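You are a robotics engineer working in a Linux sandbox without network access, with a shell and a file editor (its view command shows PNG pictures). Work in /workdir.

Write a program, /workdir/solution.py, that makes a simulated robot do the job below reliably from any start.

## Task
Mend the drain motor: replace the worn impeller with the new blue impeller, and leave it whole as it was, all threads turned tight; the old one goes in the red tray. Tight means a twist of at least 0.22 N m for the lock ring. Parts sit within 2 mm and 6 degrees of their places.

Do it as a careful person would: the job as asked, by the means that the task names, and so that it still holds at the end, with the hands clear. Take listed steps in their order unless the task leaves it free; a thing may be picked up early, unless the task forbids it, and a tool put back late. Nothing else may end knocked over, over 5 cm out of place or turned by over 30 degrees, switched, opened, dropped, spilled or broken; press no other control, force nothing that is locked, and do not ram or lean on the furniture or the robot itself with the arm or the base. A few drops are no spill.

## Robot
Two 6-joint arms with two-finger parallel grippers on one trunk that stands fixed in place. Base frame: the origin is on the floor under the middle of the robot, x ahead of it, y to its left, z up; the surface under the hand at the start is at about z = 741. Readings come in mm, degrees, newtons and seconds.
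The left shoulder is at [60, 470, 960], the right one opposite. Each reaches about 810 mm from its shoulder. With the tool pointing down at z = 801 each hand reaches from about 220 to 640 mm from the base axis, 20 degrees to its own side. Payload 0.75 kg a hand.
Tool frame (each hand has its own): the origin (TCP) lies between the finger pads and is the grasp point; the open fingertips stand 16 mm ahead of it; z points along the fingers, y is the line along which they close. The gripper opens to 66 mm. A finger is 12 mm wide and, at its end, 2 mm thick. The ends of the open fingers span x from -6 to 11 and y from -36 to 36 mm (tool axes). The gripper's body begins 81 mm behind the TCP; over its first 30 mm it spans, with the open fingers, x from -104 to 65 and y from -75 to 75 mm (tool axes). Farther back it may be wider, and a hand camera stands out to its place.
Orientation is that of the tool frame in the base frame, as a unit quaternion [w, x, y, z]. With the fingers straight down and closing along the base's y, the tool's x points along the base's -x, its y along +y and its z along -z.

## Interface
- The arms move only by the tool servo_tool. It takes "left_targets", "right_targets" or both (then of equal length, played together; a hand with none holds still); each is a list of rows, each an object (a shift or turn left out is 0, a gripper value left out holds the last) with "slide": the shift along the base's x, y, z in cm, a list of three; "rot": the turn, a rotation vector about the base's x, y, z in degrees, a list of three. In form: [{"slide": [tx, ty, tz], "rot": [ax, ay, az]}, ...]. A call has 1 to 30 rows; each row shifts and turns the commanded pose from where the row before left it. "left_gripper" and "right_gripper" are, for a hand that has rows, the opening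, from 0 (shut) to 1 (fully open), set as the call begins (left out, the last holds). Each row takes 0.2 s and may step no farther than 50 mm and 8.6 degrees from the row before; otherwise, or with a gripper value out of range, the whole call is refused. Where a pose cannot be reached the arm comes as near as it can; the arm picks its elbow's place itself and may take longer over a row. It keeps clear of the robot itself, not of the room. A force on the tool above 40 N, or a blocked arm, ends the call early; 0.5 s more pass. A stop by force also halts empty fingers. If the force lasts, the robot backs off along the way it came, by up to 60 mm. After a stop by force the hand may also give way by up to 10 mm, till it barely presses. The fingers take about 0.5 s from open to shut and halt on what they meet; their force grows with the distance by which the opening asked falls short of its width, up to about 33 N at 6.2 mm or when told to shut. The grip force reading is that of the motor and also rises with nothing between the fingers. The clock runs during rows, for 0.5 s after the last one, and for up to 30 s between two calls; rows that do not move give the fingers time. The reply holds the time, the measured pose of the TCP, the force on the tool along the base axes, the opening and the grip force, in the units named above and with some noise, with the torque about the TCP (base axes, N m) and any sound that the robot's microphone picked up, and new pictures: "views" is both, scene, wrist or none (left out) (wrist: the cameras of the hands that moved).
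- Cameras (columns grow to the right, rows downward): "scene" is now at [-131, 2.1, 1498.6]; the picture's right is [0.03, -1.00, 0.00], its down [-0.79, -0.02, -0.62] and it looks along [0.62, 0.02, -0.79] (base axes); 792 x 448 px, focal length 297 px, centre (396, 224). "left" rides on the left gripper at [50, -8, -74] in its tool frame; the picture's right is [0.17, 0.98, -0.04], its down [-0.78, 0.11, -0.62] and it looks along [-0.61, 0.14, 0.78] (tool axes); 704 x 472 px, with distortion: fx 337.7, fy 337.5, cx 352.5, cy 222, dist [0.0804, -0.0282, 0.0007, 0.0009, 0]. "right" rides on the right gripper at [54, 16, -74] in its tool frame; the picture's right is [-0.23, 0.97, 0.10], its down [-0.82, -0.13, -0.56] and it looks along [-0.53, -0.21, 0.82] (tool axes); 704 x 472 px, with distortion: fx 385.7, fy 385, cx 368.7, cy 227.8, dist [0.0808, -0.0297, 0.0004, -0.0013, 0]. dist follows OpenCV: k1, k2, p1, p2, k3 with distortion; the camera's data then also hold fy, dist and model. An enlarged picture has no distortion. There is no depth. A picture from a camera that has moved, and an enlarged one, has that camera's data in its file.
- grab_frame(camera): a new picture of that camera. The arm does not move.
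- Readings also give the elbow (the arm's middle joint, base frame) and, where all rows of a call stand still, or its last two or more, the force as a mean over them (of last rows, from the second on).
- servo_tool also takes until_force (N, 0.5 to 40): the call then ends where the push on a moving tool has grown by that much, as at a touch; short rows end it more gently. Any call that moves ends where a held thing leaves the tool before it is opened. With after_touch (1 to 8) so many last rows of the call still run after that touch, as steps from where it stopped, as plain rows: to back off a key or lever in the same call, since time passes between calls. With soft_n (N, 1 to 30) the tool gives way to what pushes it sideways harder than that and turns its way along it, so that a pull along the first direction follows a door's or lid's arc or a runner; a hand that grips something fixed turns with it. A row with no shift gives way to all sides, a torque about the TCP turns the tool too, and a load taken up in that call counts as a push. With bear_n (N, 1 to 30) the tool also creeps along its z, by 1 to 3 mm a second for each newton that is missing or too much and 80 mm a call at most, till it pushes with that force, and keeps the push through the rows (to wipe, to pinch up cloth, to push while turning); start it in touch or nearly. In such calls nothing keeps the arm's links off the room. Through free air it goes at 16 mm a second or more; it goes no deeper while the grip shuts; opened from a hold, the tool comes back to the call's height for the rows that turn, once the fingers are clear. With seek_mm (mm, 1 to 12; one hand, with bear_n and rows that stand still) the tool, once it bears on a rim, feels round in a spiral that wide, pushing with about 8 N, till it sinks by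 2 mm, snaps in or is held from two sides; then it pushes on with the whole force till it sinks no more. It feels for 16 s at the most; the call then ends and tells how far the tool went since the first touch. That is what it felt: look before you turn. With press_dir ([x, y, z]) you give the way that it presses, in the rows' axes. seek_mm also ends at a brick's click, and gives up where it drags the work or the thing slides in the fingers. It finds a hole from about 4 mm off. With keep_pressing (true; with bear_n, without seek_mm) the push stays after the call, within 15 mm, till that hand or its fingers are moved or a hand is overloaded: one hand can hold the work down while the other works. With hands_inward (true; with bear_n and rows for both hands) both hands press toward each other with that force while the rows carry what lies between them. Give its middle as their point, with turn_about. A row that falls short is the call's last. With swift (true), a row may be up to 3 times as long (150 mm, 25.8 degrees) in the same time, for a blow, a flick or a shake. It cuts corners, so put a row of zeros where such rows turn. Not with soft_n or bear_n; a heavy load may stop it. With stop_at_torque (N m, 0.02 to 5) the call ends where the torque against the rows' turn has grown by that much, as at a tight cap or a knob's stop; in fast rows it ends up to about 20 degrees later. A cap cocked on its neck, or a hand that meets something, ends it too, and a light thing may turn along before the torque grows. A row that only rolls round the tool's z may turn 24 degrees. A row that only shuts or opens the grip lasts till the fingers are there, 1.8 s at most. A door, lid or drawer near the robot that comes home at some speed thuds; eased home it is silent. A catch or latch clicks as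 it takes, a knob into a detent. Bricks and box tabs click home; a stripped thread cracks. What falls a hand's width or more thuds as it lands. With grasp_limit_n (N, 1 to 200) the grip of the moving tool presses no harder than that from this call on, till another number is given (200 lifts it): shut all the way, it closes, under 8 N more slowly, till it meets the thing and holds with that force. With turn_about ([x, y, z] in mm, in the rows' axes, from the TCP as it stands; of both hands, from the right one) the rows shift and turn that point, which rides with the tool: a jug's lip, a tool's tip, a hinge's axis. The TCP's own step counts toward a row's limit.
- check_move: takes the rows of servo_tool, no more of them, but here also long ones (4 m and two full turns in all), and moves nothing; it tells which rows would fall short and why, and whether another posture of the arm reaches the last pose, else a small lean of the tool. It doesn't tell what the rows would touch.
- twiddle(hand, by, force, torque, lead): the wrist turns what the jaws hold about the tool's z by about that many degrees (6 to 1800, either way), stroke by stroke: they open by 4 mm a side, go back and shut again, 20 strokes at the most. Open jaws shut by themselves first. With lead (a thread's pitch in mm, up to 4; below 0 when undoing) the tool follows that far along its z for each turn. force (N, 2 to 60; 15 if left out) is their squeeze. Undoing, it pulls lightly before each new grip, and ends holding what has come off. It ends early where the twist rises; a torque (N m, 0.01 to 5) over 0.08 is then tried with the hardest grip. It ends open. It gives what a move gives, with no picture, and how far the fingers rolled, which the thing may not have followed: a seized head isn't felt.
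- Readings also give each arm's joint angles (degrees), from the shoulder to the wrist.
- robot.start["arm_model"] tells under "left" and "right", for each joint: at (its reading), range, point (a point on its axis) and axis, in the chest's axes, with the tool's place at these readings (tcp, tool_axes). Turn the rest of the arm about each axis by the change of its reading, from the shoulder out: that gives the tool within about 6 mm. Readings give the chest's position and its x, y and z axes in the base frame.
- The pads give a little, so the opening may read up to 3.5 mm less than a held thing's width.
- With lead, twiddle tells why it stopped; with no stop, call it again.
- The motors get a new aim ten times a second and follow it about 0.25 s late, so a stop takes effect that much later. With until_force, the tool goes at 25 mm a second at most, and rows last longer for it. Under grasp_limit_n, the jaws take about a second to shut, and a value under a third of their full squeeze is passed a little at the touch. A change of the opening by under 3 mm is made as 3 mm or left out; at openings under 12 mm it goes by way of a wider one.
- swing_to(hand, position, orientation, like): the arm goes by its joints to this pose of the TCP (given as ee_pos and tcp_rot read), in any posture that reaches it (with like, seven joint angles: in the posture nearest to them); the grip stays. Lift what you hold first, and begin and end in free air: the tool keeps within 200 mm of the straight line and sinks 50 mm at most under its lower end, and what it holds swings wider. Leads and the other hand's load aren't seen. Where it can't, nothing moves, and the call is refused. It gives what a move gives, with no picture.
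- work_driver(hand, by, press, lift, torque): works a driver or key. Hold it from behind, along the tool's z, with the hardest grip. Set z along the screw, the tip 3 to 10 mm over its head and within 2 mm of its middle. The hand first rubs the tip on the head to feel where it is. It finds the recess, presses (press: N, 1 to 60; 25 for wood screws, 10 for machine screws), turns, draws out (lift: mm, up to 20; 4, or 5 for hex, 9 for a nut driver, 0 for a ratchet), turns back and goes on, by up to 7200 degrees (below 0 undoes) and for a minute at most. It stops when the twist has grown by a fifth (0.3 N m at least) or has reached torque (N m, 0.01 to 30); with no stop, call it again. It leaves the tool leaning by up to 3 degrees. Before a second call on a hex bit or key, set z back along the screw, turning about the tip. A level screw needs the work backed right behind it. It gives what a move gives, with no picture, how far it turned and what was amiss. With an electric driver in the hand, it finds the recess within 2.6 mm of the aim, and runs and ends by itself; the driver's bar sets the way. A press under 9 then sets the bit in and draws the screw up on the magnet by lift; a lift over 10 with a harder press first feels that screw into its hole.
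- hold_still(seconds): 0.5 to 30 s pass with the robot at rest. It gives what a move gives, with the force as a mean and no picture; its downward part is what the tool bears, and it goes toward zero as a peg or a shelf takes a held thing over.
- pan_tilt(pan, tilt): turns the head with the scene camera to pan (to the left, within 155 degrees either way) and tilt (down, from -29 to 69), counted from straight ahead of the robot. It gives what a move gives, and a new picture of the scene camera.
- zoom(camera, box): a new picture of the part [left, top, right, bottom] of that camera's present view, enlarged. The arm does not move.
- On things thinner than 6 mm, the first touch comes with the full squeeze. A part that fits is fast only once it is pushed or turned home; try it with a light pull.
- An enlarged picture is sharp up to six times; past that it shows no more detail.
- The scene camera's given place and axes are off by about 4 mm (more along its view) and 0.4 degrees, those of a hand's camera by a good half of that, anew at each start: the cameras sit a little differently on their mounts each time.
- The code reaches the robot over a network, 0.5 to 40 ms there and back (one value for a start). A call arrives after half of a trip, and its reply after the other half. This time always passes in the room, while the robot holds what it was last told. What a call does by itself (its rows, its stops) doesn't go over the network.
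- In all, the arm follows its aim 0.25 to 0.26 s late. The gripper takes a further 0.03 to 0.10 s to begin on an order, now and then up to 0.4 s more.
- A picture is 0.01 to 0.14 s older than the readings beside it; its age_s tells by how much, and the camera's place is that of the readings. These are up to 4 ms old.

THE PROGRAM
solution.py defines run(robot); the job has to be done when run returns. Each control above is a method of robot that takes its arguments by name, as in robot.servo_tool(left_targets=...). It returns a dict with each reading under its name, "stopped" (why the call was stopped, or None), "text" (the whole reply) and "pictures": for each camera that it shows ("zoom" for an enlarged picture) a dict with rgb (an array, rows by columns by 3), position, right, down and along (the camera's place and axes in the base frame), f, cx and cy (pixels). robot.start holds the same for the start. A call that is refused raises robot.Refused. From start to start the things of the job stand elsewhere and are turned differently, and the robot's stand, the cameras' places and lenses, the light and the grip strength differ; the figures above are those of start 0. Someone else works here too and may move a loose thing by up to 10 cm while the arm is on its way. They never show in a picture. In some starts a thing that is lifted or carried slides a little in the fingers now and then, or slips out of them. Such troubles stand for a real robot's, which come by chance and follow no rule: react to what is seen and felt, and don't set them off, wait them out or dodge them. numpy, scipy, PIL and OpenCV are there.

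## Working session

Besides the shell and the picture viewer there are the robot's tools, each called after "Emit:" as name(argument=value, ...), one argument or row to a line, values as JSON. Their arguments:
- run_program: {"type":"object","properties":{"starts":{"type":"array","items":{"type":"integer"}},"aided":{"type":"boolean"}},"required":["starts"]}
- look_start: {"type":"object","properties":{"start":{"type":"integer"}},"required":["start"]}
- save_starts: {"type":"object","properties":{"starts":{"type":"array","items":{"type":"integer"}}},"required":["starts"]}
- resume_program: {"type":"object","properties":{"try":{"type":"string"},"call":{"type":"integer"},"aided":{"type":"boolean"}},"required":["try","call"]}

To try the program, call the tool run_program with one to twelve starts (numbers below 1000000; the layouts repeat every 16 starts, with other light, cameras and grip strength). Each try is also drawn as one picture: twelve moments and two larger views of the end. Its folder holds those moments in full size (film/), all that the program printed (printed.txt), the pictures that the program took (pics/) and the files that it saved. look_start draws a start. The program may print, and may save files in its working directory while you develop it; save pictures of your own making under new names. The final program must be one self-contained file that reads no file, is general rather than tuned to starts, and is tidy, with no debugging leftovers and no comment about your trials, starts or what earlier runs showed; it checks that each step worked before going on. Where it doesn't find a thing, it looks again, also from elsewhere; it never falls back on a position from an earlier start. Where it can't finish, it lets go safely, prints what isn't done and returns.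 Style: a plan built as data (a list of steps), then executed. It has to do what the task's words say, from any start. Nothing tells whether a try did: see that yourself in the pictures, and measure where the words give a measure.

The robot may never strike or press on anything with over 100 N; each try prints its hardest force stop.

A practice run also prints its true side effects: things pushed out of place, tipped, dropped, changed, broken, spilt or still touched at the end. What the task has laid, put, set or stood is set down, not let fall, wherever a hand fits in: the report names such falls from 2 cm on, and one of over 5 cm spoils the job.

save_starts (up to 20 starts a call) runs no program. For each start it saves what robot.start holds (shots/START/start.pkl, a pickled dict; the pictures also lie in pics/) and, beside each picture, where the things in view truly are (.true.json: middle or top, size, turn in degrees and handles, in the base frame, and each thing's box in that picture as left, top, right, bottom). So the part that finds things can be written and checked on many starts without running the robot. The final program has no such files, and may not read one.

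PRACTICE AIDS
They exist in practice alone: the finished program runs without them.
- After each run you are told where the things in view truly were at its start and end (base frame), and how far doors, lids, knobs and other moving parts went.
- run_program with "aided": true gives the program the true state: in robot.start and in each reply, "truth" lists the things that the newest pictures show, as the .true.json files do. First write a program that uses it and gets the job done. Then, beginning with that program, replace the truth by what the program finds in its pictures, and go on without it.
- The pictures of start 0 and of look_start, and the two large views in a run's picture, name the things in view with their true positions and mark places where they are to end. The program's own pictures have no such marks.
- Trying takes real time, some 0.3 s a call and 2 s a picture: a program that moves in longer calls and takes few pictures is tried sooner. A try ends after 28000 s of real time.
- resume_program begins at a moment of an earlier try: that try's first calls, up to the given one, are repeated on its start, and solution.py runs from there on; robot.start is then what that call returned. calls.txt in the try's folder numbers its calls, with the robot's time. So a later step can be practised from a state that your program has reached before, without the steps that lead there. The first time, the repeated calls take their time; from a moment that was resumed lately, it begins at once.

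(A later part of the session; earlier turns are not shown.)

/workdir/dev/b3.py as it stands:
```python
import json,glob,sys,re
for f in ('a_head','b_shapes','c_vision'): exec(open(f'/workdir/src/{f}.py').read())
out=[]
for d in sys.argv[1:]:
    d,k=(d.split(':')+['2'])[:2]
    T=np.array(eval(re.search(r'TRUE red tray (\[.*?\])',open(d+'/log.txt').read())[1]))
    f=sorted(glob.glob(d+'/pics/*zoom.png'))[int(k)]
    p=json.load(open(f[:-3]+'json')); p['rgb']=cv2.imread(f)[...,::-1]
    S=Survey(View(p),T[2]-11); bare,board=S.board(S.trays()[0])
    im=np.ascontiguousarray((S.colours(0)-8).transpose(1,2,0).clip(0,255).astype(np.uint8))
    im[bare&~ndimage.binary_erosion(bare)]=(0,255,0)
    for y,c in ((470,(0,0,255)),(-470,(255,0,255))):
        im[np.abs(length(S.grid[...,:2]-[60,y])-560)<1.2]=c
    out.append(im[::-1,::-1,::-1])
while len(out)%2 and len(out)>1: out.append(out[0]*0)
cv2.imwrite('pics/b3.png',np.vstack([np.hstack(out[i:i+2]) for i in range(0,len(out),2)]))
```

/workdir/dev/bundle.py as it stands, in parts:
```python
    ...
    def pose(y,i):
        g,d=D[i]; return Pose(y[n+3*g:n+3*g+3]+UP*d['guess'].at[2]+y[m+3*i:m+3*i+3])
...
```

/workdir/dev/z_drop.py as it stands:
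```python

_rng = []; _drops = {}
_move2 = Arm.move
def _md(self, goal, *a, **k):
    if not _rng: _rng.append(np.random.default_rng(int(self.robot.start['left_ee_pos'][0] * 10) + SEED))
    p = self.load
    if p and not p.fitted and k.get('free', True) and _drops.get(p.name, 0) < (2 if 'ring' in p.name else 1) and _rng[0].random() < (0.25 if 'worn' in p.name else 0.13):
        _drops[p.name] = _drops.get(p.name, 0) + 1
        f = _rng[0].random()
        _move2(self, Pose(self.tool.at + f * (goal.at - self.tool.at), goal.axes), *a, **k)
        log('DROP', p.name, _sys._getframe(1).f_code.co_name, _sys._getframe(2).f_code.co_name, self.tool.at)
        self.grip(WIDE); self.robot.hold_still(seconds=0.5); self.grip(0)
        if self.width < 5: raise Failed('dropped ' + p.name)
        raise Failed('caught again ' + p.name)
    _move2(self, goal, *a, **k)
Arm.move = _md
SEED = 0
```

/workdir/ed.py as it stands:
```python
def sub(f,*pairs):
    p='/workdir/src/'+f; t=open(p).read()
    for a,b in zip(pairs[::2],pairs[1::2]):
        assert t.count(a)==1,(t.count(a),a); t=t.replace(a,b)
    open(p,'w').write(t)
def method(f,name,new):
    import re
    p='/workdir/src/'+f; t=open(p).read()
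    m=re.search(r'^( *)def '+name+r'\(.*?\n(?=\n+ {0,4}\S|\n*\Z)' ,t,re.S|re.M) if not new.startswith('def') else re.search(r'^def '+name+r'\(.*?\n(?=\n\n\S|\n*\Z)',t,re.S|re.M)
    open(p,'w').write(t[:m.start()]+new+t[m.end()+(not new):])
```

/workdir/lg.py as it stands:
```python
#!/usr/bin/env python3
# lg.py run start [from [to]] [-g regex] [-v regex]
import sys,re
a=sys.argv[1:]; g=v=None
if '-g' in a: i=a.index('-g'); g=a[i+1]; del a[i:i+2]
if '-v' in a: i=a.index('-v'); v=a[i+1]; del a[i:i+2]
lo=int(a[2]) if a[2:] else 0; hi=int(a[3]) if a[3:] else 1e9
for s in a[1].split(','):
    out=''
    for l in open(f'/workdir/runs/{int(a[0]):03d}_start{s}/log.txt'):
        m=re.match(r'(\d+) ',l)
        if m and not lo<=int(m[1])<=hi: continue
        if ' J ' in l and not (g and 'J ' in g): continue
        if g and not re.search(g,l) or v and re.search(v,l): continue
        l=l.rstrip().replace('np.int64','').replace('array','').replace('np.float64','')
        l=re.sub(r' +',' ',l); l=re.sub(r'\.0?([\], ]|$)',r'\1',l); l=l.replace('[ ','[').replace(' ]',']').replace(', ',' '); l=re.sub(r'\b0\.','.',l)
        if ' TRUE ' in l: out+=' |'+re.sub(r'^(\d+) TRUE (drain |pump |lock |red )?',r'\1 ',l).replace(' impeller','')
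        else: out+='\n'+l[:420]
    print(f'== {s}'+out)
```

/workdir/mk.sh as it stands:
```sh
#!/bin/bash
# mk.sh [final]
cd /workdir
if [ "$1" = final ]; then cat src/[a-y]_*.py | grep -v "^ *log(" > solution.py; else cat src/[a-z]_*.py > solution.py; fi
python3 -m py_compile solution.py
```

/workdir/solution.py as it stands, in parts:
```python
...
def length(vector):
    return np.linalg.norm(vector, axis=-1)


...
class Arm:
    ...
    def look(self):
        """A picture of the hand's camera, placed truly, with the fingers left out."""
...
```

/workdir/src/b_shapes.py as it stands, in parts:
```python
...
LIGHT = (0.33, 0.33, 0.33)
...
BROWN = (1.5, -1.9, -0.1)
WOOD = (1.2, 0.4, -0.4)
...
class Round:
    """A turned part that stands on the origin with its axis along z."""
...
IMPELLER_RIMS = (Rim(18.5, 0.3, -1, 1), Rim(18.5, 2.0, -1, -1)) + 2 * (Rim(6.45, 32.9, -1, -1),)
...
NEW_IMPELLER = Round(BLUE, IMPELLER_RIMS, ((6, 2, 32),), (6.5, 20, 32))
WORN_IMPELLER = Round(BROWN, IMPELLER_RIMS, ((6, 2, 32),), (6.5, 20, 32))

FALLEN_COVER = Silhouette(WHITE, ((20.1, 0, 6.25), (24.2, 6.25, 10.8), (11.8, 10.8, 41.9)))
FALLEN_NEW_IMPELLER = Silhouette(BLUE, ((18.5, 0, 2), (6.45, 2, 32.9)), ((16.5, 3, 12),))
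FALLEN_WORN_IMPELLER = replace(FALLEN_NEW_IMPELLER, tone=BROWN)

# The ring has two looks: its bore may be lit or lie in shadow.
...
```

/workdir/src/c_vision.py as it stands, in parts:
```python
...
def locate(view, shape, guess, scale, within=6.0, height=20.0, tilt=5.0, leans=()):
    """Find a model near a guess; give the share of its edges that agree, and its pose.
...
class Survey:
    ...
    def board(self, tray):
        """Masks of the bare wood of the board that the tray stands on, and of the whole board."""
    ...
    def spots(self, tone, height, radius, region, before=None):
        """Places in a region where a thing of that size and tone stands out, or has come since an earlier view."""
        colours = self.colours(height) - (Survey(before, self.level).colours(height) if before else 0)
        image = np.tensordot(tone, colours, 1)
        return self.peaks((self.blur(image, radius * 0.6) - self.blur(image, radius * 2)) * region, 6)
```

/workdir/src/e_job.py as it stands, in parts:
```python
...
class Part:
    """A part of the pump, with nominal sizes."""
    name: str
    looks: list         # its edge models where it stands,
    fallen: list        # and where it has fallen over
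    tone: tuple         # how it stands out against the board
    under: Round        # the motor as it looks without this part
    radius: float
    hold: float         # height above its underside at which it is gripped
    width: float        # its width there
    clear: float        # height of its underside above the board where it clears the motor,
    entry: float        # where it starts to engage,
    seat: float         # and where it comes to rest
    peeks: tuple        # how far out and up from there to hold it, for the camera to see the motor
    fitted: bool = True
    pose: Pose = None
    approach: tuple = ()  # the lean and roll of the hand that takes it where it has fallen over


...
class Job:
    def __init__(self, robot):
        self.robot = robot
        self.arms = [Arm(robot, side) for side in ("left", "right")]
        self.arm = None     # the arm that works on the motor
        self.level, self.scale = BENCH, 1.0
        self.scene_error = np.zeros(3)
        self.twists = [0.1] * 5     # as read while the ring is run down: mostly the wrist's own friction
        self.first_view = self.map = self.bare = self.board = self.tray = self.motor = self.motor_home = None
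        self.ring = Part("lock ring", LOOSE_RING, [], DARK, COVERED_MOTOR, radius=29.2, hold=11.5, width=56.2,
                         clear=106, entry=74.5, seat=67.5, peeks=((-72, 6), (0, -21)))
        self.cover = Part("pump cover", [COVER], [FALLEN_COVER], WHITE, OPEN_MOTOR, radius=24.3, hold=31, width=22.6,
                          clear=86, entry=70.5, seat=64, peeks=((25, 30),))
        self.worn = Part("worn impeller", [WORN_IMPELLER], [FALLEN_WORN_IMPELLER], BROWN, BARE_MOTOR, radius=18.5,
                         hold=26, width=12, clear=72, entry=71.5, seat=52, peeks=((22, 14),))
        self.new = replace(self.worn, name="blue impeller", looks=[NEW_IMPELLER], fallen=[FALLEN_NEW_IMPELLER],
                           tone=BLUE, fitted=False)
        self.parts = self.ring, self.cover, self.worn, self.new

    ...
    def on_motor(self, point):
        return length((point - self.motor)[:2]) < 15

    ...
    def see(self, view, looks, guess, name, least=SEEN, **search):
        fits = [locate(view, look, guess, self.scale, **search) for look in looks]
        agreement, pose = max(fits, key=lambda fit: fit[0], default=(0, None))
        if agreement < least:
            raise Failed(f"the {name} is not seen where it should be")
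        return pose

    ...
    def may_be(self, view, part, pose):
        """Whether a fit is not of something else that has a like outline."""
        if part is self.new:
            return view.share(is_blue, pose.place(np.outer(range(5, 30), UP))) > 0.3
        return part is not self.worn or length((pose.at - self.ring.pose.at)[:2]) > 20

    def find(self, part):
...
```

Emit:
run_program(
  starts=[32,33,35,36,37,39],
  aided=true,
)

```text
start 32: the program ran to its end; ended at 466 s after 275 calls; force stops 0; side effects: none; picture: runs/052_start32/film.png
truly, at the start (base frame, mm): drain motor middle [390.0, 101.0, 786.0], turned -80.0 degrees; blue impeller middle [516.0, -56.0, 768.0], turned -17.0 degrees; pump cover middle [390.0, 101.0, 833.0], turned -80.0 degrees; lock ring middle [390.0, 101.0, 819.0], turned -80.0 degrees; worn impeller middle [390.0, 101.0, 818.0], turned -80.0 degrees; scrap top [388.0, -93.0, 755.0], turned -19.0 degrees; red tray middle [388.0, -93.0, 762.0], turned -19.0 degrees; drain motor parts board middle [381.0, 61.0, 751.0], turned -93.0 degrees; drain motor leaflet middle [705.0, 67.0, 873.0], turned -92.0 degrees
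truly, at the end (base frame, mm): drain motor middle [387.0, 101.0, 786.0], turned -83.0 degrees; blue impeller middle [516.0, -56.0, 768.0], turned -17.0 degrees; pump cover middle [336.0, 224.0, 771.0], turned -74.0 degrees; lock ring middle [447.0, 222.0, 759.0], turned 162.0 degrees; worn impeller middle [387.0, 101.0, 822.0], turned -77.0 degrees; scrap top [388.0, -93.0, 755.0], turned -19.0 degrees; red tray middle [388.0, -93.0, 762.0], turned -19.0 degrees
Trouble in 'lay the worn impeller in the red tray': dropped worn impeller
Trouble in 'lay the worn impeller in the red tray': the fingers missed the worn impeller
Trouble in 'lay the worn impeller in the red tray': the fingers missed the worn impeller
Trouble in 'lay the worn impeller in the red tray': the fingers missed the worn impeller
Trouble in 'lay the worn impeller in the red tray': the fingers missed the worn impeller
Not done: lay the worn impeller in the red tray; push the blue impeller onto the shaft; put the pump cover back; put the lock ring back; turn the lock ring tight; leave the motor in its place, with the hands clear

start 33: the program ran to its end; ended at 1366 s after 818 calls; force stops 0; side effects: none; picture: runs/052_start33/film.png
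truly, at the start (base frame, mm): drain motor middle [389.0, 30.0, 798.0], turned -96.0 degrees; blue impeller middle [538.0, -71.0, 780.0], turned -11.0 degrees; pump cover middle [389.0, 30.0, 845.0], turned -96.0 degrees; lock ring middle [389.0, 30.0, 831.0], turned -96.0 degrees; scrap top [378.0, -160.0, 768.0], turned -104.0 degrees; red tray middle [378.0, -160.0, 775.0], turned -104.0 degrees; drain motor parts board middle [440.0, 49.0, 763.0], turned -106.0 degrees; drain motor leaflet middle [744.0, 40.0, 886.0], turned -100.0 degrees
truly, at the end (base frame, mm): drain motor middle [386.0, 33.0, 798.0], turned -95.0 degrees; blue impeller middle [387.0, 33.0, 829.0], turned 18.0 degrees; pump cover middle [386.0, 33.0, 845.0], turned -99.0 degrees; lock ring middle [386.0, 33.0, 831.0], turned -82.0 degrees; worn impeller middle [390.0, -160.0, 779.0], turned 87.0 degrees; scrap top [378.0, -159.0, 768.0], turned -104.0 degrees; red tray middle [378.0, -159.0, 775.0], turned -104.0 degrees
Trouble in 'unscrew the lock ring and set it aside': dropped lock ring
Trouble in 'unscrew the lock ring and set it aside': caught again lock ring
Trouble in 'lift off the pump cover and set it aside': dropped pump cover
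Trouble in 'lay the worn impeller in the red tray': dropped worn impeller
Trouble in 'push the blue impeller onto the shaft': dropped blue impeller
The drain motor is mended.

start 35: the program ran to its end; ended at 649 s after 378 calls; force stops 0; side effects: dp worn was dropped, not set down; picture: runs/052_start35/film.png
truly, at the start (base frame, mm): drain motor middle [429.0, 96.0, 786.0], turned -88.0 degrees; blue impeller middle [542.0, -87.0, 764.0], turned -101.0 degrees; pump cover middle [429.0, 96.0, 834.0], turned -88.0 degrees; lock ring middle [429.0, 96.0, 820.0], turned -88.0 degrees; scrap top [346.0, -164.0, 756.0], turned 89.0 degrees; red tray middle [346.0, -164.0, 763.0], turned 89.0 degrees; drain motor parts board middle [386.0, 29.0, 751.0], turned -91.0 degrees
truly, at the end (base frame, mm): drain motor middle [428.0, 97.0, 786.0], turned -89.0 degrees; blue impeller middle [542.0, -87.0, 764.0], turned -101.0 degrees; pump cover middle [325.0, 175.0, 772.0], turned -93.0 degrees; lock ring middle [418.0, 229.0, 760.0], turned -140.0 degrees; worn impeller middle [385.0, -331.0, 753.0], turned 141.0 degrees; scrap top [346.0, -164.0, 756.0], turned 89.0 degrees; red tray middle [346.0, -164.0, 763.0], turned 89.0 degrees
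Trouble in 'unscrew the lock ring and set it aside': dropped lock ring
Trouble in 'lay the worn impeller in the red tray': dropped worn impeller
Trouble in 'lay the worn impeller in the red tray': the worn impeller is nowhere to be seen
Trouble in 'lay the worn impeller in the red tray': the fingers missed the worn impeller
Trouble in 'lay the worn impeller in the red tray': the worn impeller is nowhere to be seen
Trouble in 'lay the worn impeller in the red tray': the worn impeller is nowhere to be seen
Not done: lay the worn impeller in the red tray; push the blue impeller onto the shaft; put the pump cover back; put the lock ring back; turn the lock ring tight; leave the motor in its place, with the hands clear

start 36: the program ran to its end; ended at 935 s after 576 calls; force stops 0; side effects: none; picture: runs/052_start36/film.png
truly, at the start (base frame, mm): drain motor middle [397.0, 197.0, 799.0], turned -76.0 degrees; blue impeller middle [576.0, -1.0, 781.0], turned 150.0 degrees; pump cover middle [397.0, 197.0, 845.0], turned -76.0 degrees; lock ring middle [397.0, 197.0, 831.0], turned -76.0 degrees; worn impeller middle [397.0, 197.0, 830.0], turned -76.0 degrees; scrap top [433.0, -13.0, 769.0], turned -174.0 degrees; red tray middle [433.0, -13.0, 776.0], turned -174.0 degrees; drain motor parts board middle [444.0, 189.0, 765.0], turned -86.0 degrees; drain motor leaflet middle [743.0, 105.0, 887.0], turned -95.0 degrees
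truly, at the end (base frame, mm): drain motor middle [396.0, 198.0, 799.0], turned -78.0 degrees; blue impeller middle [396.0, 198.0, 830.0], turned 153.0 degrees; pump cover middle [396.0, 198.0, 845.0], turned -78.0 degrees; lock ring middle [396.0, 198.0, 831.0], turned 7.0 degrees; worn impeller middle [434.0, -11.0, 785.0], turned -87.0 degrees; scrap top [433.0, -13.0, 769.0], turned -174.0 degrees; drain motor parts board middle [444.0, 189.0, 765.0], turned -86.0 degrees
Trouble in 'push the blue impeller onto the shaft': dropped blue impeller
The drain motor is mended.

start 37: the program ran to its end; ended at 1335 s after 805 calls; force stops 0; side effects: none; picture: runs/052_start37/film.png
truly, at the start (base frame, mm): drain motor middle [437.0, 121.0, 782.0], turned -148.0 degrees; blue impeller middle [566.0, -77.0, 763.0], turned -19.0 degrees; pump cover middle [437.0, 121.0, 831.0], turned -148.0 degrees; lock ring middle [437.0, 121.0, 816.0], turned -148.0 degrees; worn impeller middle [437.0, 121.0, 815.0], turned -148.0 degrees; scrap top [401.0, -61.0, 750.0], turned 164.0 degrees; red tray middle [401.0, -61.0, 757.0], turned 164.0 degrees; drain motor parts board middle [472.0, 149.0, 746.0], turned -95.0 degrees; drain motor leaflet middle [767.0, 138.0, 868.0], turned -88.0 degrees
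truly, at the end (base frame, mm): drain motor middle [436.0, 123.0, 782.0], turned -147.0 degrees; blue impeller middle [436.0, 123.0, 815.0], turned 17.0 degrees; pump cover middle [436.0, 122.0, 831.0], turned -148.0 degrees; lock ring middle [436.0, 123.0, 816.0], turned -120.0 degrees; worn impeller middle [401.0, -54.0, 767.0], turned -168.0 degrees; scrap top [401.0, -61.0, 750.0], turned 164.0 degrees; drain motor parts board middle [472.0, 150.0, 746.0], turned -95.0 degrees
truly, parts that move: brown carton left bottom flap turns from 90 (shut) to 0 (open) degrees: 0 at the start, 0 to 0 on the way, 0 at the end
Trouble in 'lay the worn impeller in the red tray': dropped worn impeller
Trouble in 'push the blue impeller onto the shaft': caught again blue impeller
Trouble in 'put the lock ring back': dropped lock ring
Trouble in 'put the lock ring back': dropped lock ring
The drain motor is mended.

start 39: the program ran to its end; ended at 1215 s after 744 calls; force stops 0; side effects: none; picture: runs/052_start39/film.png
truly, at the start (base frame, mm): drain motor middle [408.0, 80.0, 788.0], turned -73.0 degrees; blue impeller middle [558.0, 50.0, 766.0], turned -22.0 degrees; pump cover middle [408.0, 80.0, 835.0], turned -73.0 degrees; lock ring middle [408.0, 80.0, 821.0], turned -73.0 degrees; scrap top [366.0, -63.0, 758.0], turned -10.0 degrees; red tray middle [366.0, -63.0, 765.0], turned -10.0 degrees; drain motor parts board middle [412.0, 116.0, 753.0], turned -99.0 degrees
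truly, at the end (base frame, mm): drain motor middle [405.0, 81.0, 788.0], turned -75.0 degrees; blue impeller middle [405.0, 80.0, 820.0], turned 146.0 degrees; pump cover middle [405.0, 81.0, 835.0], turned -65.0 degrees; lock ring middle [405.0, 81.0, 821.0], turned 120.0 degrees; worn impeller middle [363.0, -66.0, 774.0], turned -86.0 degrees; scrap top [365.0, -63.0, 758.0], turned -10.0 degrees; drain motor parts board middle [412.0, 116.0, 753.0], turned -99.0 degrees
Trouble in 'lift off the pump cover and set it aside': dropped pump cover
Trouble in 'lay the worn impeller in the red tray': dropped worn impeller
Trouble in 'push the blue impeller onto the shaft': dropped blue impeller
The drain motor is mended.
```

```bash
cd /workdir && grep -h DROP runs/052_*/log.txt | cut -c1-70 | tr -s ' ' | tr '\n' ';'; echo; ./lg.py 52 32 -g "WORN|DROP" | head -8 | cut -c1-150; ./lg.py 52 35 -g "FALLEN_WORN|DROP|APPR" | cut -c1-90 | head -24; python3 dev/show.py $(ls runs/052_start32/fits/*WORN* | head -4) $(ls runs/052_start35/fits/*FALLEN_WORN* | head -16); ls runs/052_start35/pics/*zoom.png | wc -l; python3 dev/b3.py runs/052_start35:8 runs/052_start35:1
```

```text
166 DROP worn impeller rise travel [389.2 99.2 875.1];108 DROP lock ring travel hover [476.2 136.5 911. ];141 DROP lock ring pick set_aside [476.6 136.7 791.3];208 DROP pump cover travel hover [404.3 194.3 908. ];272 DROP worn impeller travel hover [387.7 -13.6 901.7];403 DROP blue impeller rise travel [314.9 -53. 833.9];89 DROP lock ring travel hover [315.1 55.3 895.6];185 DROP worn impeller travel hover [ 342.6 -155.3 884.6];214 DROP blue impeller rise travel [526.2 240.4 832.5];175 DROP worn impeller travel hover [421.3 48.2 898.6];268 DROP blue impeller pick fetch [355.2 36.7 784.4];414 DROP lock ring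 pick fetch [424.3 251.7 786.1];445 DROP lock ring travel engage [384.1 166.1 894.3];135 DROP pump cover travel hover [457.2 133.4 890.3];202 DROP worn impeller rise travel [409.7 76. 892. ];291 DROP blue impeller travel hover [519.3 69.2 893.6];
== 32
166 DROP worn impeller rise travel [389.2 99.2 875.1]
184 fit 40 WORN_IMPELLER .32 [383 102.7 829.7] d [-5.8 4.3 31.9] tilt [-4 -3.2]
184 fit 41 FALLEN_WORN_IMPELLER .54 [380.6 105.4 835.7] d [-8.2 7 37.9] tilt [86.9 105.6]
186 fit 42 FALLEN_WORN_IMPELLER .64 [384.5 100 833.9] d [3.9 -5.4 -1.7] tilt [42.2 158.7]
210 fit 48 WORN_IMPELLER .43 [382.2 102.6 832.2] d [-2.3 2.7 -1.8] tilt [-.1 1.2]
212 fit 49 WORN_IMPELLER .41 [381.9 102.1 828.3] d [-.3 -.6 -3.9] tilt [-.5 -.3]
234 fit 55 WORN_IMPELLER .46 [382.2 102.2 830.5] d [.3 .2 2.2] tilt [-1.9 -.7]
== 35
89 DROP lock ring travel hover [315.1 55.3 895.6]
185 DROP worn impeller travel hover [342.6 -155.3 884.6]
207 fit 46 FALLEN_WORN_IMPELLER .20 [328 -193.7 758.5] d [-20.8 -24.1 13.1] tilt [-4.8 -.3
216 fit 49 FALLEN_WORN_IMPELLER .17 [459.4 91.1 770.8] d [-24.6 -22.9 25.4] tilt [-23.8 10
225 fit 52 FALLEN_WORN_IMPELLER .33 [350.3 170.8 699.1] d [32.3 32.8 -46.2] tilt [15.1 -1.
237 fit 56 FALLEN_WORN_IMPELLER .42 [421.4 102.9 837.1] d [-5.6 6.1 26.6] tilt [-4.3 8.9]
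255 fit 65 FALLEN_WORN_IMPELLER .50 [422.2 101.6 833.2] d [-.7 1.2 4.4] tilt [4.1 -1.5]
281 fit 73 FALLEN_WORN_IMPELLER .48 [422.3 101.2 832.5] d [-.4 .7 6.2] tilt [2.4 -4.1]
291 fit 76 FALLEN_WORN_IMPELLER .17 [468.6 108.2 769.2] d [-15.4 -5.8 23.8] tilt [53 -18.1
300 fit 79 FALLEN_WORN_IMPELLER .22 [344.7 168.2 730.9] d [26.7 30.2 -14.5] tilt [-11 25.5
312 fit 83 FALLEN_WORN_IMPELLER .45 [422.5 101 831.2] d [-4.6 4.2 20.7] tilt [2.3 -2]
330 fit 91 FALLEN_WORN_IMPELLER .47 [420.7 103.1 837.5] d [-1.8 2.1 6.3] tilt [-4.5 12.6]
340 fit 94 FALLEN_WORN_IMPELLER .16 [471.7 87.3 752.1] d [-12.3 -26.7 6.7] tilt [-53.2 -15
349 fit 97 FALLEN_WORN_IMPELLER .26 [332.3 171.8 740] d [14.3 33.8 -5.4] tilt [86 83.6]
361 fit 101 FALLEN_WORN_IMPELLER .41 [421.4 103 835.9] d [-5.8 6.2 25.4] tilt [-2.7 8.7]
18
```

View /workdir/pics/m.png

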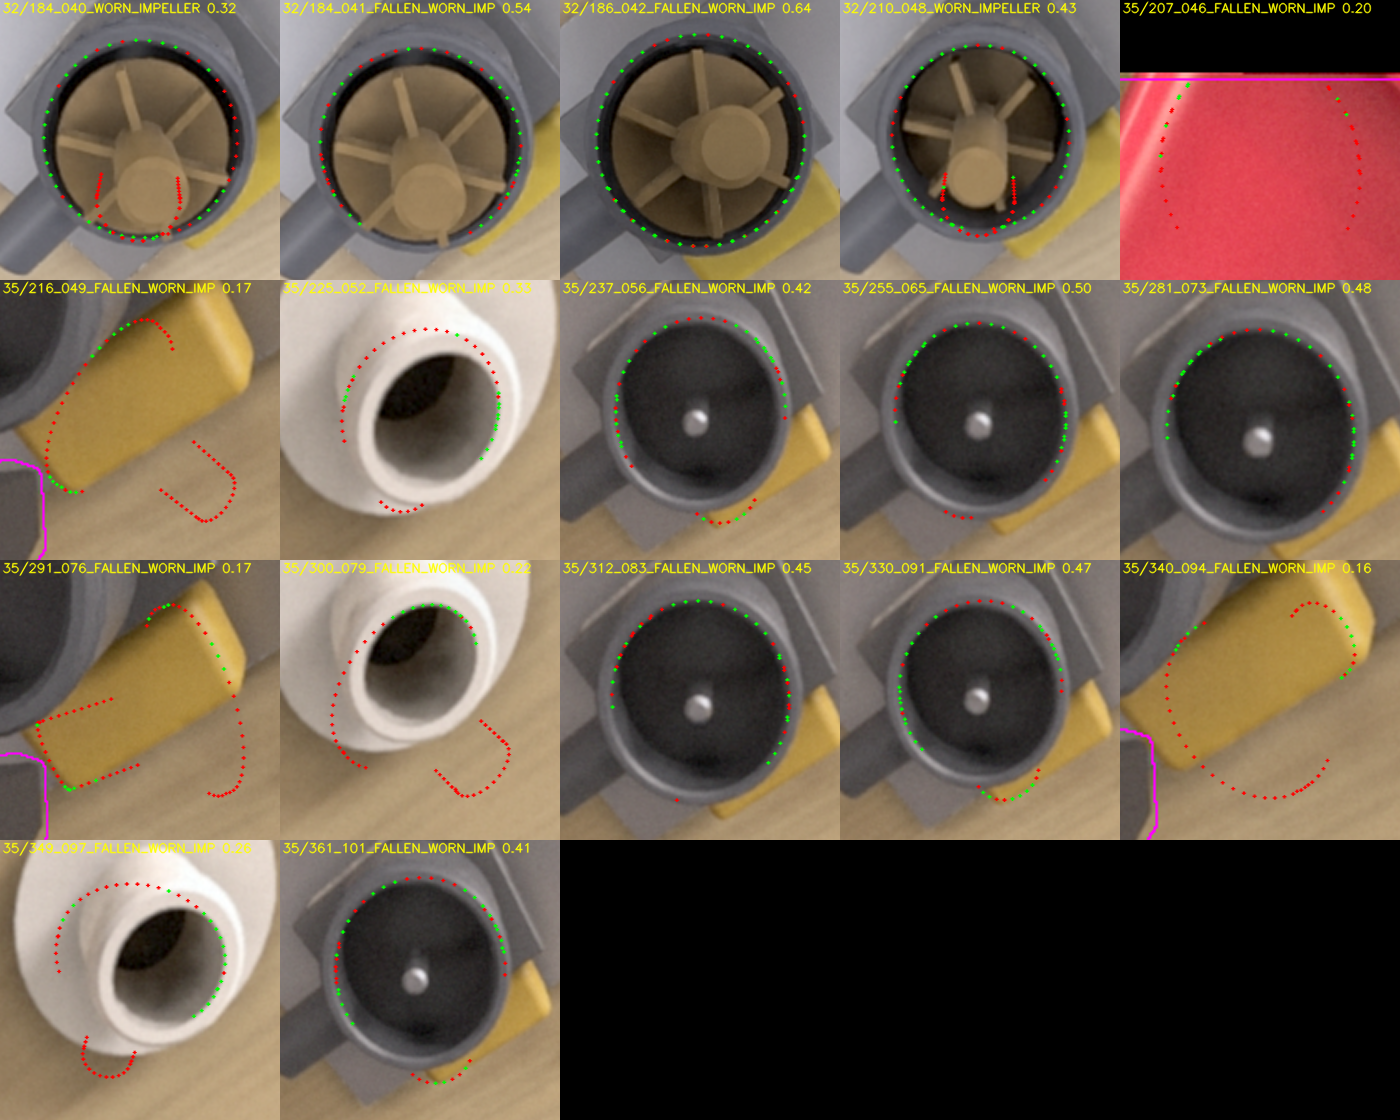

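View /workdir/pics/b3.png

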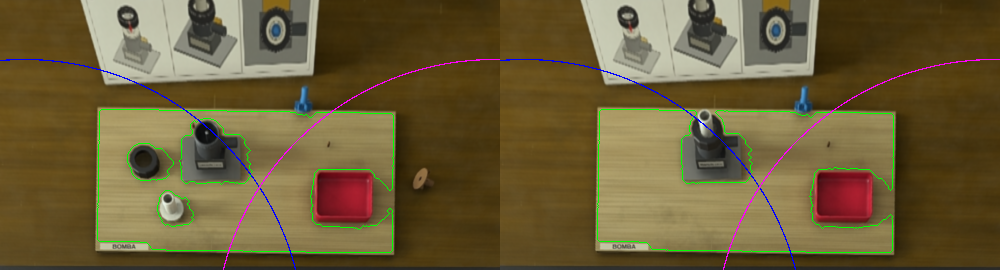

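```bash
cd /workdir && cat > /tmp/e8.py <<'E'
from ed import *
sub('b_shapes.py', 'WORN_IMPELLER = Round(BROWN, IMPELLER_RIMS, ((6, 2, 32),), (6.5, 20, 32))\n\n', '',
'FALLEN_WORN_IMPELLER = replace(FALLEN_NEW_IMPELLER, tone=BROWN)\n', '''
# The worn impeller has two looks: lighter than the motor and the table, and browner than the board.
WORN_IMPELLER = [replace(NEW_IMPELLER, tone=tone) for tone in (WOOD, BROWN)]
FALLEN_WORN_IMPELLER = [replace(FALLEN_NEW_IMPELLER, tone=tone) for tone in (LIGHT, BROWN)]
''')
sub('c_vision.py', "        image = np.tensordot(tone, colours, 1)\n", "        image = np.tensordot(tone, colours, 1) if tone else np.abs(colours).max(0)\n")
sub('e_job.py', "[WORN_IMPELLER], [FALLEN_WORN_IMPELLER], BROWN,", "WORN_IMPELLER, FALLEN_WORN_IMPELLER, (),",
"# how it stands out against the board", "# how it stands out against the bench, if in one way only",
'''        fits = [locate(view, look, guess, self.scale, **search) for look in looks]
''', '''        """The pose of the look that fits best; brown ones are no use on the motor, where they match its bore."""
        looks = [look for look in looks if look.tone != BROWN or not self.on_motor(guess.at)]
        fits = [locate(view, look, guess, self.scale, **search) for look in looks]
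''')
E
PYTHONPATH=. python3 /tmp/e8.py; ./mk.sh && cat dev/z_drop.py >> solution.py; awk 'length>120' src/[a-y]*.py | grep -v "log("; python3 dev/show.py -r $(ls runs/052_start32/fits/*[0-9]_WORN* | head -3) runs/052_start35/fits/237*[0-9]_WORN*
```

```text
(no output)
```

View /workdir/pics/m.png

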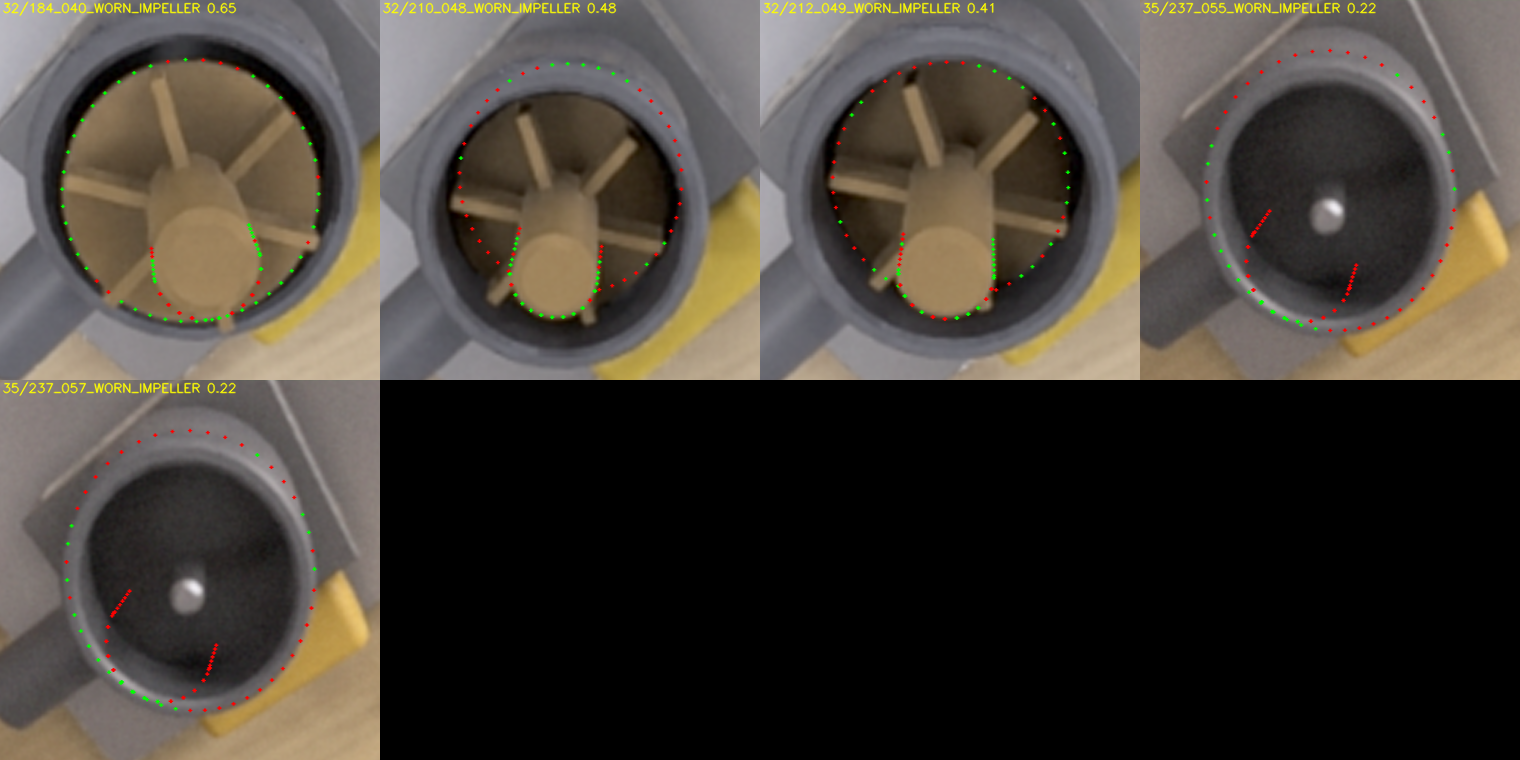

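```bash
cd /workdir && cat > /tmp/e9.py <<'E'
from ed import *
sub('e_job.py', "        return part is not self.worn or length((pose.at - self.ring.pose.at)[:2]) > 20\n",
'''        return part is not self.worn or all(length((pose.at - other.pose.at)[:2]) > 24
                                            for other in (self.ring, self.cover))
''')
E
PYTHONPATH=. python3 /tmp/e9.py; sed -i 's/self.grip(WIDE); self.robot.hold_still(seconds=0.5); self.grip(0)/self.grip(WIDE); self.robot.hold_still(seconds=0.5)/; s/if self.width < 5: raise/if True: raise/' dev/z_drop.py; ./mk.sh && cat dev/z_drop.py >> solution.py
```

```text
(no output)
```

Emit:
run_program(
  starts=[32,35,34,38,40,41,43,44],
  aided=true,
)

```text
start 32: the program ran to its end; ended at 783 s after 511 calls; force stops 0; side effects: none; picture: runs/053_start32/film.png
truly, at the start (base frame, mm): drain motor middle [390.0, 101.0, 786.0], turned -80.0 degrees; blue impeller middle [516.0, -56.0, 768.0], turned -17.0 degrees; pump cover middle [390.0, 101.0, 833.0], turned -80.0 degrees; lock ring middle [390.0, 101.0, 819.0], turned -80.0 degrees; worn impeller middle [390.0, 101.0, 818.0], turned -80.0 degrees; scrap top [388.0, -93.0, 755.0], turned -19.0 degrees; red tray middle [388.0, -93.0, 762.0], turned -19.0 degrees; drain motor parts board middle [381.0, 61.0, 751.0], turned -93.0 degrees; drain motor leaflet middle [705.0, 67.0, 873.0], turned -92.0 degrees
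truly, at the end (base frame, mm): drain motor middle [389.0, 102.0, 786.0], turned -80.0 degrees; blue impeller middle [389.0, 101.0, 818.0], turned 38.0 degrees; pump cover middle [583.0, 52.0, 761.0], turned -155.0 degrees; lock ring middle [544.0, -77.0, 754.0], turned 24.0 degrees; worn impeller middle [392.0, -92.0, 772.0], turned -87.0 degrees; scrap top [388.0, -93.0, 755.0], turned -19.0 degrees; red tray middle [388.0, -93.0, 762.0], turned -19.0 degrees
Trouble in 'lay the worn impeller in the red tray': dropped worn impeller
Trouble in 'push the blue impeller onto the shaft': dropped blue impeller
Trouble in 'put the lock ring back': dropped lock ring
Trouble in 'put the lock ring back': the motor is not seen where it should be
Trouble in 'put the lock ring back': the motor is not seen where it should be
Trouble in 'put the lock ring back': the motor is not seen where it should be
Trouble in 'put the lock ring back': the motor is not seen where it should be
Not done: put the lock ring back; turn the lock ring tight; leave the motor in its place, with the hands clear

start 35: the program ran to its end; ended at 1180 s after 701 calls; force stops 0; side effects: dp worn was dropped, not set down; picture: runs/053_start35/film.png
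truly, at the start (base frame, mm): drain motor middle [429.0, 96.0, 786.0], turned -88.0 degrees; blue impeller middle [542.0, -87.0, 764.0], turned -101.0 degrees; pump cover middle [429.0, 96.0, 834.0], turned -88.0 degrees; lock ring middle [429.0, 96.0, 820.0], turned -88.0 degrees; scrap top [346.0, -164.0, 756.0], turned 89.0 degrees; red tray middle [346.0, -164.0, 763.0], turned 89.0 degrees; drain motor parts board middle [386.0, 29.0, 751.0], turned -91.0 degrees
truly, at the end (base frame, mm): drain motor middle [427.0, 98.0, 786.0], turned -90.0 degrees; blue impeller middle [427.0, 98.0, 818.0], turned 126.0 degrees; pump cover middle [426.0, 98.0, 834.0], turned -95.0 degrees; lock ring middle [427.0, 98.0, 820.0], turned -161.0 degrees; worn impeller middle [356.0, -173.0, 767.0], turned -121.0 degrees; scrap top [346.0, -164.0, 756.0], turned 89.0 degrees; red tray middle [346.0, -164.0, 763.0], turned 89.0 degrees
Trouble in 'unscrew the lock ring and set it aside': dropped lock ring
Trouble in 'lay the worn impeller in the red tray': dropped worn impeller
Trouble in 'push the blue impeller onto the shaft': dropped blue impeller
The drain motor is mended.

start 34: the program ran to its end; ended at 1235 s after 762 calls; force stops 0; side effects: none; picture: runs/053_start34/film.png
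truly, at the start (base frame, mm): drain motor middle [365.0, 91.0, 785.0], turned -54.0 degrees; blue impeller middle [516.0, 51.0, 767.0], turned 129.0 degrees; pump cover middle [365.0, 91.0, 832.0], turned -54.0 degrees; lock ring middle [365.0, 91.0, 818.0], turned -54.0 degrees; worn impeller middle [365.0, 91.0, 817.0], turned -54.0 degrees; scrap top [405.0, -123.0, 754.0], turned 114.0 degrees; red tray middle [405.0, -123.0, 761.0], turned 114.0 degrees; drain motor parts board middle [389.0, 92.0, 750.0], turned -83.0 degrees; drain motor leaflet middle [708.0, 47.0, 873.0], turned -84.0 degrees
truly, at the end (base frame, mm): drain motor middle [359.0, 94.0, 785.0], turned -50.0 degrees; blue impeller middle [359.0, 93.0, 817.0], turned 110.0 degrees; pump cover middle [359.0, 94.0, 832.0], turned -94.0 degrees; lock ring middle [359.0, 94.0, 818.0], turned 143.0 degrees; worn impeller middle [401.0, -118.0, 771.0], turned -68.0 degrees; scrap top [405.0, -123.0, 754.0], turned 114.0 degrees; red tray middle [405.0, -123.0, 761.0], turned 114.0 degrees; drain motor parts board middle [389.0, 92.0, 750.0], turned -83.0 degrees
Trouble in 'unscrew the lock ring and set it aside': dropped lock ring
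Trouble in 'unscrew the lock ring and set it aside': the lock ring does not come loose
Trouble in 'unscrew the lock ring and set it aside': dropped lock ring
Trouble in 'lay the worn impeller in the red tray': dropped worn impeller
Trouble in 'push the blue impeller onto the shaft': dropped blue impeller
Trouble in 'put the pump cover back': dropped pump cover
The drain motor is mended.

start 38: the program ran to its end; ended at 723 s after 387 calls; force stops 0; side effects: dp worn was dropped, not set down; picture: runs/053_start38/film.png
truly, at the start (base frame, mm): drain motor middle [419.0, 71.0, 788.0], turned -95.0 degrees; blue impeller middle [504.0, -54.0, 770.0], turned 156.0 degrees; pump cover middle [419.0, 71.0, 835.0], turned -95.0 degrees; lock ring middle [419.0, 71.0, 821.0], turned -95.0 degrees; worn impeller middle [419.0, 71.0, 820.0], turned -95.0 degrees; scrap top [411.0, -136.0, 757.0], turned 121.0 degrees; drain motor parts board middle [359.0, 65.0, 753.0], turned -84.0 degrees; red tray middle [411.0, -136.0, 764.0], turned 121.0 degrees; drain motor leaflet middle [685.0, -42.0, 875.0], turned -83.0 degrees
truly, at the end (base frame, mm): drain motor middle [418.0, 71.0, 788.0], turned -95.0 degrees; blue impeller middle [486.0, -78.0, 770.0], turned 157.0 degrees; pump cover middle [285.0, 111.0, 774.0], turned -103.0 degrees; lock ring middle [358.0, 194.0, 762.0], turned 124.0 degrees; worn impeller middle [462.0, -28.0, 765.0], turned -100.0 degrees; scrap top [411.0, -136.0, 757.0], turned 121.0 degrees; red tray middle [411.0, -136.0, 764.0], turned 121.0 degrees
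Trouble in 'lift off the pump cover and set it aside': dropped pump cover
Trouble in 'lay the worn impeller in the red tray': dropped worn impeller
Trouble in 'lay the worn impeller in the red tray': the fingers missed the worn impeller
Trouble in 'lay the worn impeller in the red tray': the fingers missed the worn impeller
Trouble in 'lay the worn impeller in the red tray': the worn impeller is nowhere to be seen
Trouble in 'lay the worn impeller in the red tray': the worn impeller is nowhere to be seen
Not done: lay the worn impeller in the red tray; push the blue impeller onto the shaft; put the pump cover back; put the lock ring back; turn the lock ring tight; leave the motor in its place, with the hands clear

start 40: the program ran to its end; ended at 1339 s after 834 calls; force stops 0; side effects: none; picture: runs/053_start40/film.png
truly, at the start (base frame, mm): drain motor middle [398.0, 170.0, 787.0], turned -47.0 degrees; blue impeller middle [538.0, -63.0, 765.0], turned -11.0 degrees; pump cover middle [398.0, 170.0, 832.0], turned -47.0 degrees; lock ring middle [398.0, 170.0, 819.0], turned -47.0 degrees; worn impeller middle [398.0, 170.0, 817.0], turned -47.0 degrees; scrap top [362.0, -70.0, 757.0], turned -178.0 degrees; red tray middle [362.0, -70.0, 764.0], turned -178.0 degrees; drain motor parts board middle [400.0, 90.0, 753.0], turned -96.0 degrees; drain motor leaflet middle [721.0, 5.0, 876.0], turned -97.0 degrees
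truly, at the end (base frame, mm): drain motor middle [394.0, 171.0, 787.0], turned -50.0 degrees; blue impeller middle [395.0, 170.0, 817.0], turned 11.0 degrees; pump cover middle [394.0, 170.0, 832.0], turned 130.0 degrees; lock ring middle [394.0, 171.0, 819.0], turned 100.0 degrees; worn impeller middle [355.0, -68.0, 773.0], turned -40.0 degrees; scrap top [362.0, -70.0, 757.0], turned -178.0 degrees; drain motor parts board middle [400.0, 90.0, 753.0], turned -96.0 degrees; red tray middle [362.0, -70.0, 764.0], turned -178.0 degrees
Trouble in 'lift off the pump cover and set it aside': dropped pump cover
Trouble in 'lay the worn impeller in the red tray': dropped worn impeller
Trouble in 'put the lock ring back': dropped lock ring
Trouble in 'put the lock ring back': dropped lock ring
The drain motor is mended.

start 41: the program ran to its end; ended at 523 s after 302 calls; force stops 0; side effects: none; picture: runs/053_start41/film.png
truly, at the start (base frame, mm): drain motor middle [325.0, 179.0, 796.0], turned -81.0 degrees; blue impeller middle [562.0, -14.0, 773.0], turned 10.0 degrees; pump cover middle [325.0, 179.0, 843.0], turned -81.0 degrees; lock ring middle [325.0, 179.0, 829.0], turned -81.0 degrees; worn impeller middle [325.0, 179.0, 827.0], turned -81.0 degrees; scrap top [447.0, -59.0, 765.0], turned -113.0 degrees; red tray middle [447.0, -59.0, 772.0], turned -113.0 degrees; drain motor parts board middle [358.0, 153.0, 761.0], turned -76.0 degrees; drain motor leaflet middle [669.0, 161.0, 883.0], turned -73.0 degrees
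truly, at the end (base frame, mm): drain motor middle [325.0, 180.0, 796.0], turned -81.0 degrees; blue impeller middle [562.0, -14.0, 773.0], turned 10.0 degrees; pump cover middle [318.0, 172.0, 852.0], turned -69.0 degrees; lock ring middle [318.0, 172.0, 844.0], turned -65.0 degrees; scrap top [447.0, -59.0, 765.0], turned -113.0 degrees; drain motor parts board middle [358.0, 153.0, 761.0], turned -76.0 degrees
Trouble in 'unscrew the lock ring and set it aside': dropped lock ring
Trouble in 'unscrew the lock ring and set it aside': the motor is not seen where it should be
Trouble in 'unscrew the lock ring and set it aside': the lock ring is nowhere to be seen
Trouble in 'unscrew the lock ring and set it aside': the lock ring is nowhere to be seen
Trouble in 'unscrew the lock ring and set it aside': the lock ring is nowhere to be seen
Not done: unscrew the lock ring and set it aside; lift off the pump cover and set it aside; lay the worn impeller in the red tray; push the blue impeller onto the shaft; put the pump cover back; put the lock ring back; turn the lock ring tight; leave the motor in its place, with the hands clear

start 43: the program ran to its end; ended at 1219 s after 753 calls; force stops 0; side effects: none; picture: runs/053_start43/film.png
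truly, at the start (base frame, mm): drain motor middle [352.0, 206.0, 801.0], turned -127.0 degrees; blue impeller middle [500.0, -27.0, 782.0], turned -162.0 degrees; pump cover middle [352.0, 206.0, 850.0], turned -127.0 degrees; lock ring middle [352.0, 206.0, 835.0], turned -127.0 degrees; worn impeller middle [352.0, 206.0, 834.0], turned -127.0 degrees; scrap top [369.0, -29.0, 769.0], turned 126.0 degrees; red tray middle [369.0, -29.0, 776.0], turned 126.0 degrees; drain motor parts board middle [393.0, 175.0, 764.0], turned -82.0 degrees; drain motor leaflet middle [699.0, 91.0, 887.0], turned -80.0 degrees
truly, at the end (base frame, mm): drain motor middle [346.0, 213.0, 801.0], turned -124.0 degrees; blue impeller middle [347.0, 213.0, 834.0], turned -122.0 degrees; pump cover middle [347.0, 214.0, 850.0], turned -121.0 degrees; lock ring middle [346.0, 213.0, 835.0], turned -127.0 degrees; worn impeller middle [367.0, -26.0, 786.0], turned -139.0 degrees; scrap top [369.0, -29.0, 769.0], turned 126.0 degrees; drain motor parts board middle [392.0, 176.0, 764.0], turned -82.0 degrees
Trouble in 'lay the worn impeller in the red tray': dropped worn impeller
Trouble in 'push the blue impeller onto the shaft': dropped blue impeller
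Trouble in 'put the lock ring back': dropped lock ring
The drain motor is mended.

start 44: the program ran to its end; ended at 4238 s after 2442 calls; force stops 0; side effects: none; picture: runs/053_start44/film.png
truly, at the start (base frame, mm): drain motor middle [425.0, 3.0, 783.0], turned -89.0 degrees; blue impeller middle [471.0, -170.0, 765.0], turned 171.0 degrees; pump cover middle [425.0, 3.0, 830.0], turned -89.0 degrees; lock ring middle [425.0, 3.0, 816.0], turned -89.0 degrees; scrap top [370.0, -128.0, 753.0], turned -32.0 degrees; drain motor parts board middle [384.0, 4.0, 748.0], turned -92.0 degrees; red tray middle [370.0, -128.0, 760.0], turned -32.0 degrees; drain motor leaflet middle [666.0, -31.0, 871.0], turned -95.0 degrees
truly, at the end (base frame, mm): drain motor middle [390.0, 38.0, 783.0], turned -111.0 degrees; blue impeller middle [390.0, 37.0, 815.0], turned -170.0 degrees; pump cover middle [390.0, 37.0, 830.0], turned 146.0 degrees; lock ring middle [390.0, 38.0, 828.0], turned -67.0 degrees; worn impeller middle [376.0, -128.0, 769.0], turned -82.0 degrees; scrap top [371.0, -128.0, 753.0], turned -32.0 degrees; red tray middle [371.0, -128.0, 760.0], turned -32.0 degrees
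Trouble in 'push the blue impeller onto the shaft': dropped blue impeller
Trouble in 'put the lock ring back': dropped lock ring
Trouble in 'put the lock ring back': the fingers missed the lock ring
Trouble in 'put the lock ring back': dropped lock ring
Trouble in 'turn the lock ring tight': the lock ring does not run down tight
Trouble in 'turn the lock ring tight': the lock ring does not run down tight
Trouble in 'turn the lock ring tight': the lock ring does not run down tight
Trouble in 'turn the lock ring tight': the lock ring has tipped in the fingers
Trouble in 'turn the lock ring tight': the lock ring does not sit in its place
Not done: turn the lock ring tight; leave the motor in its place, with the hands clear
```

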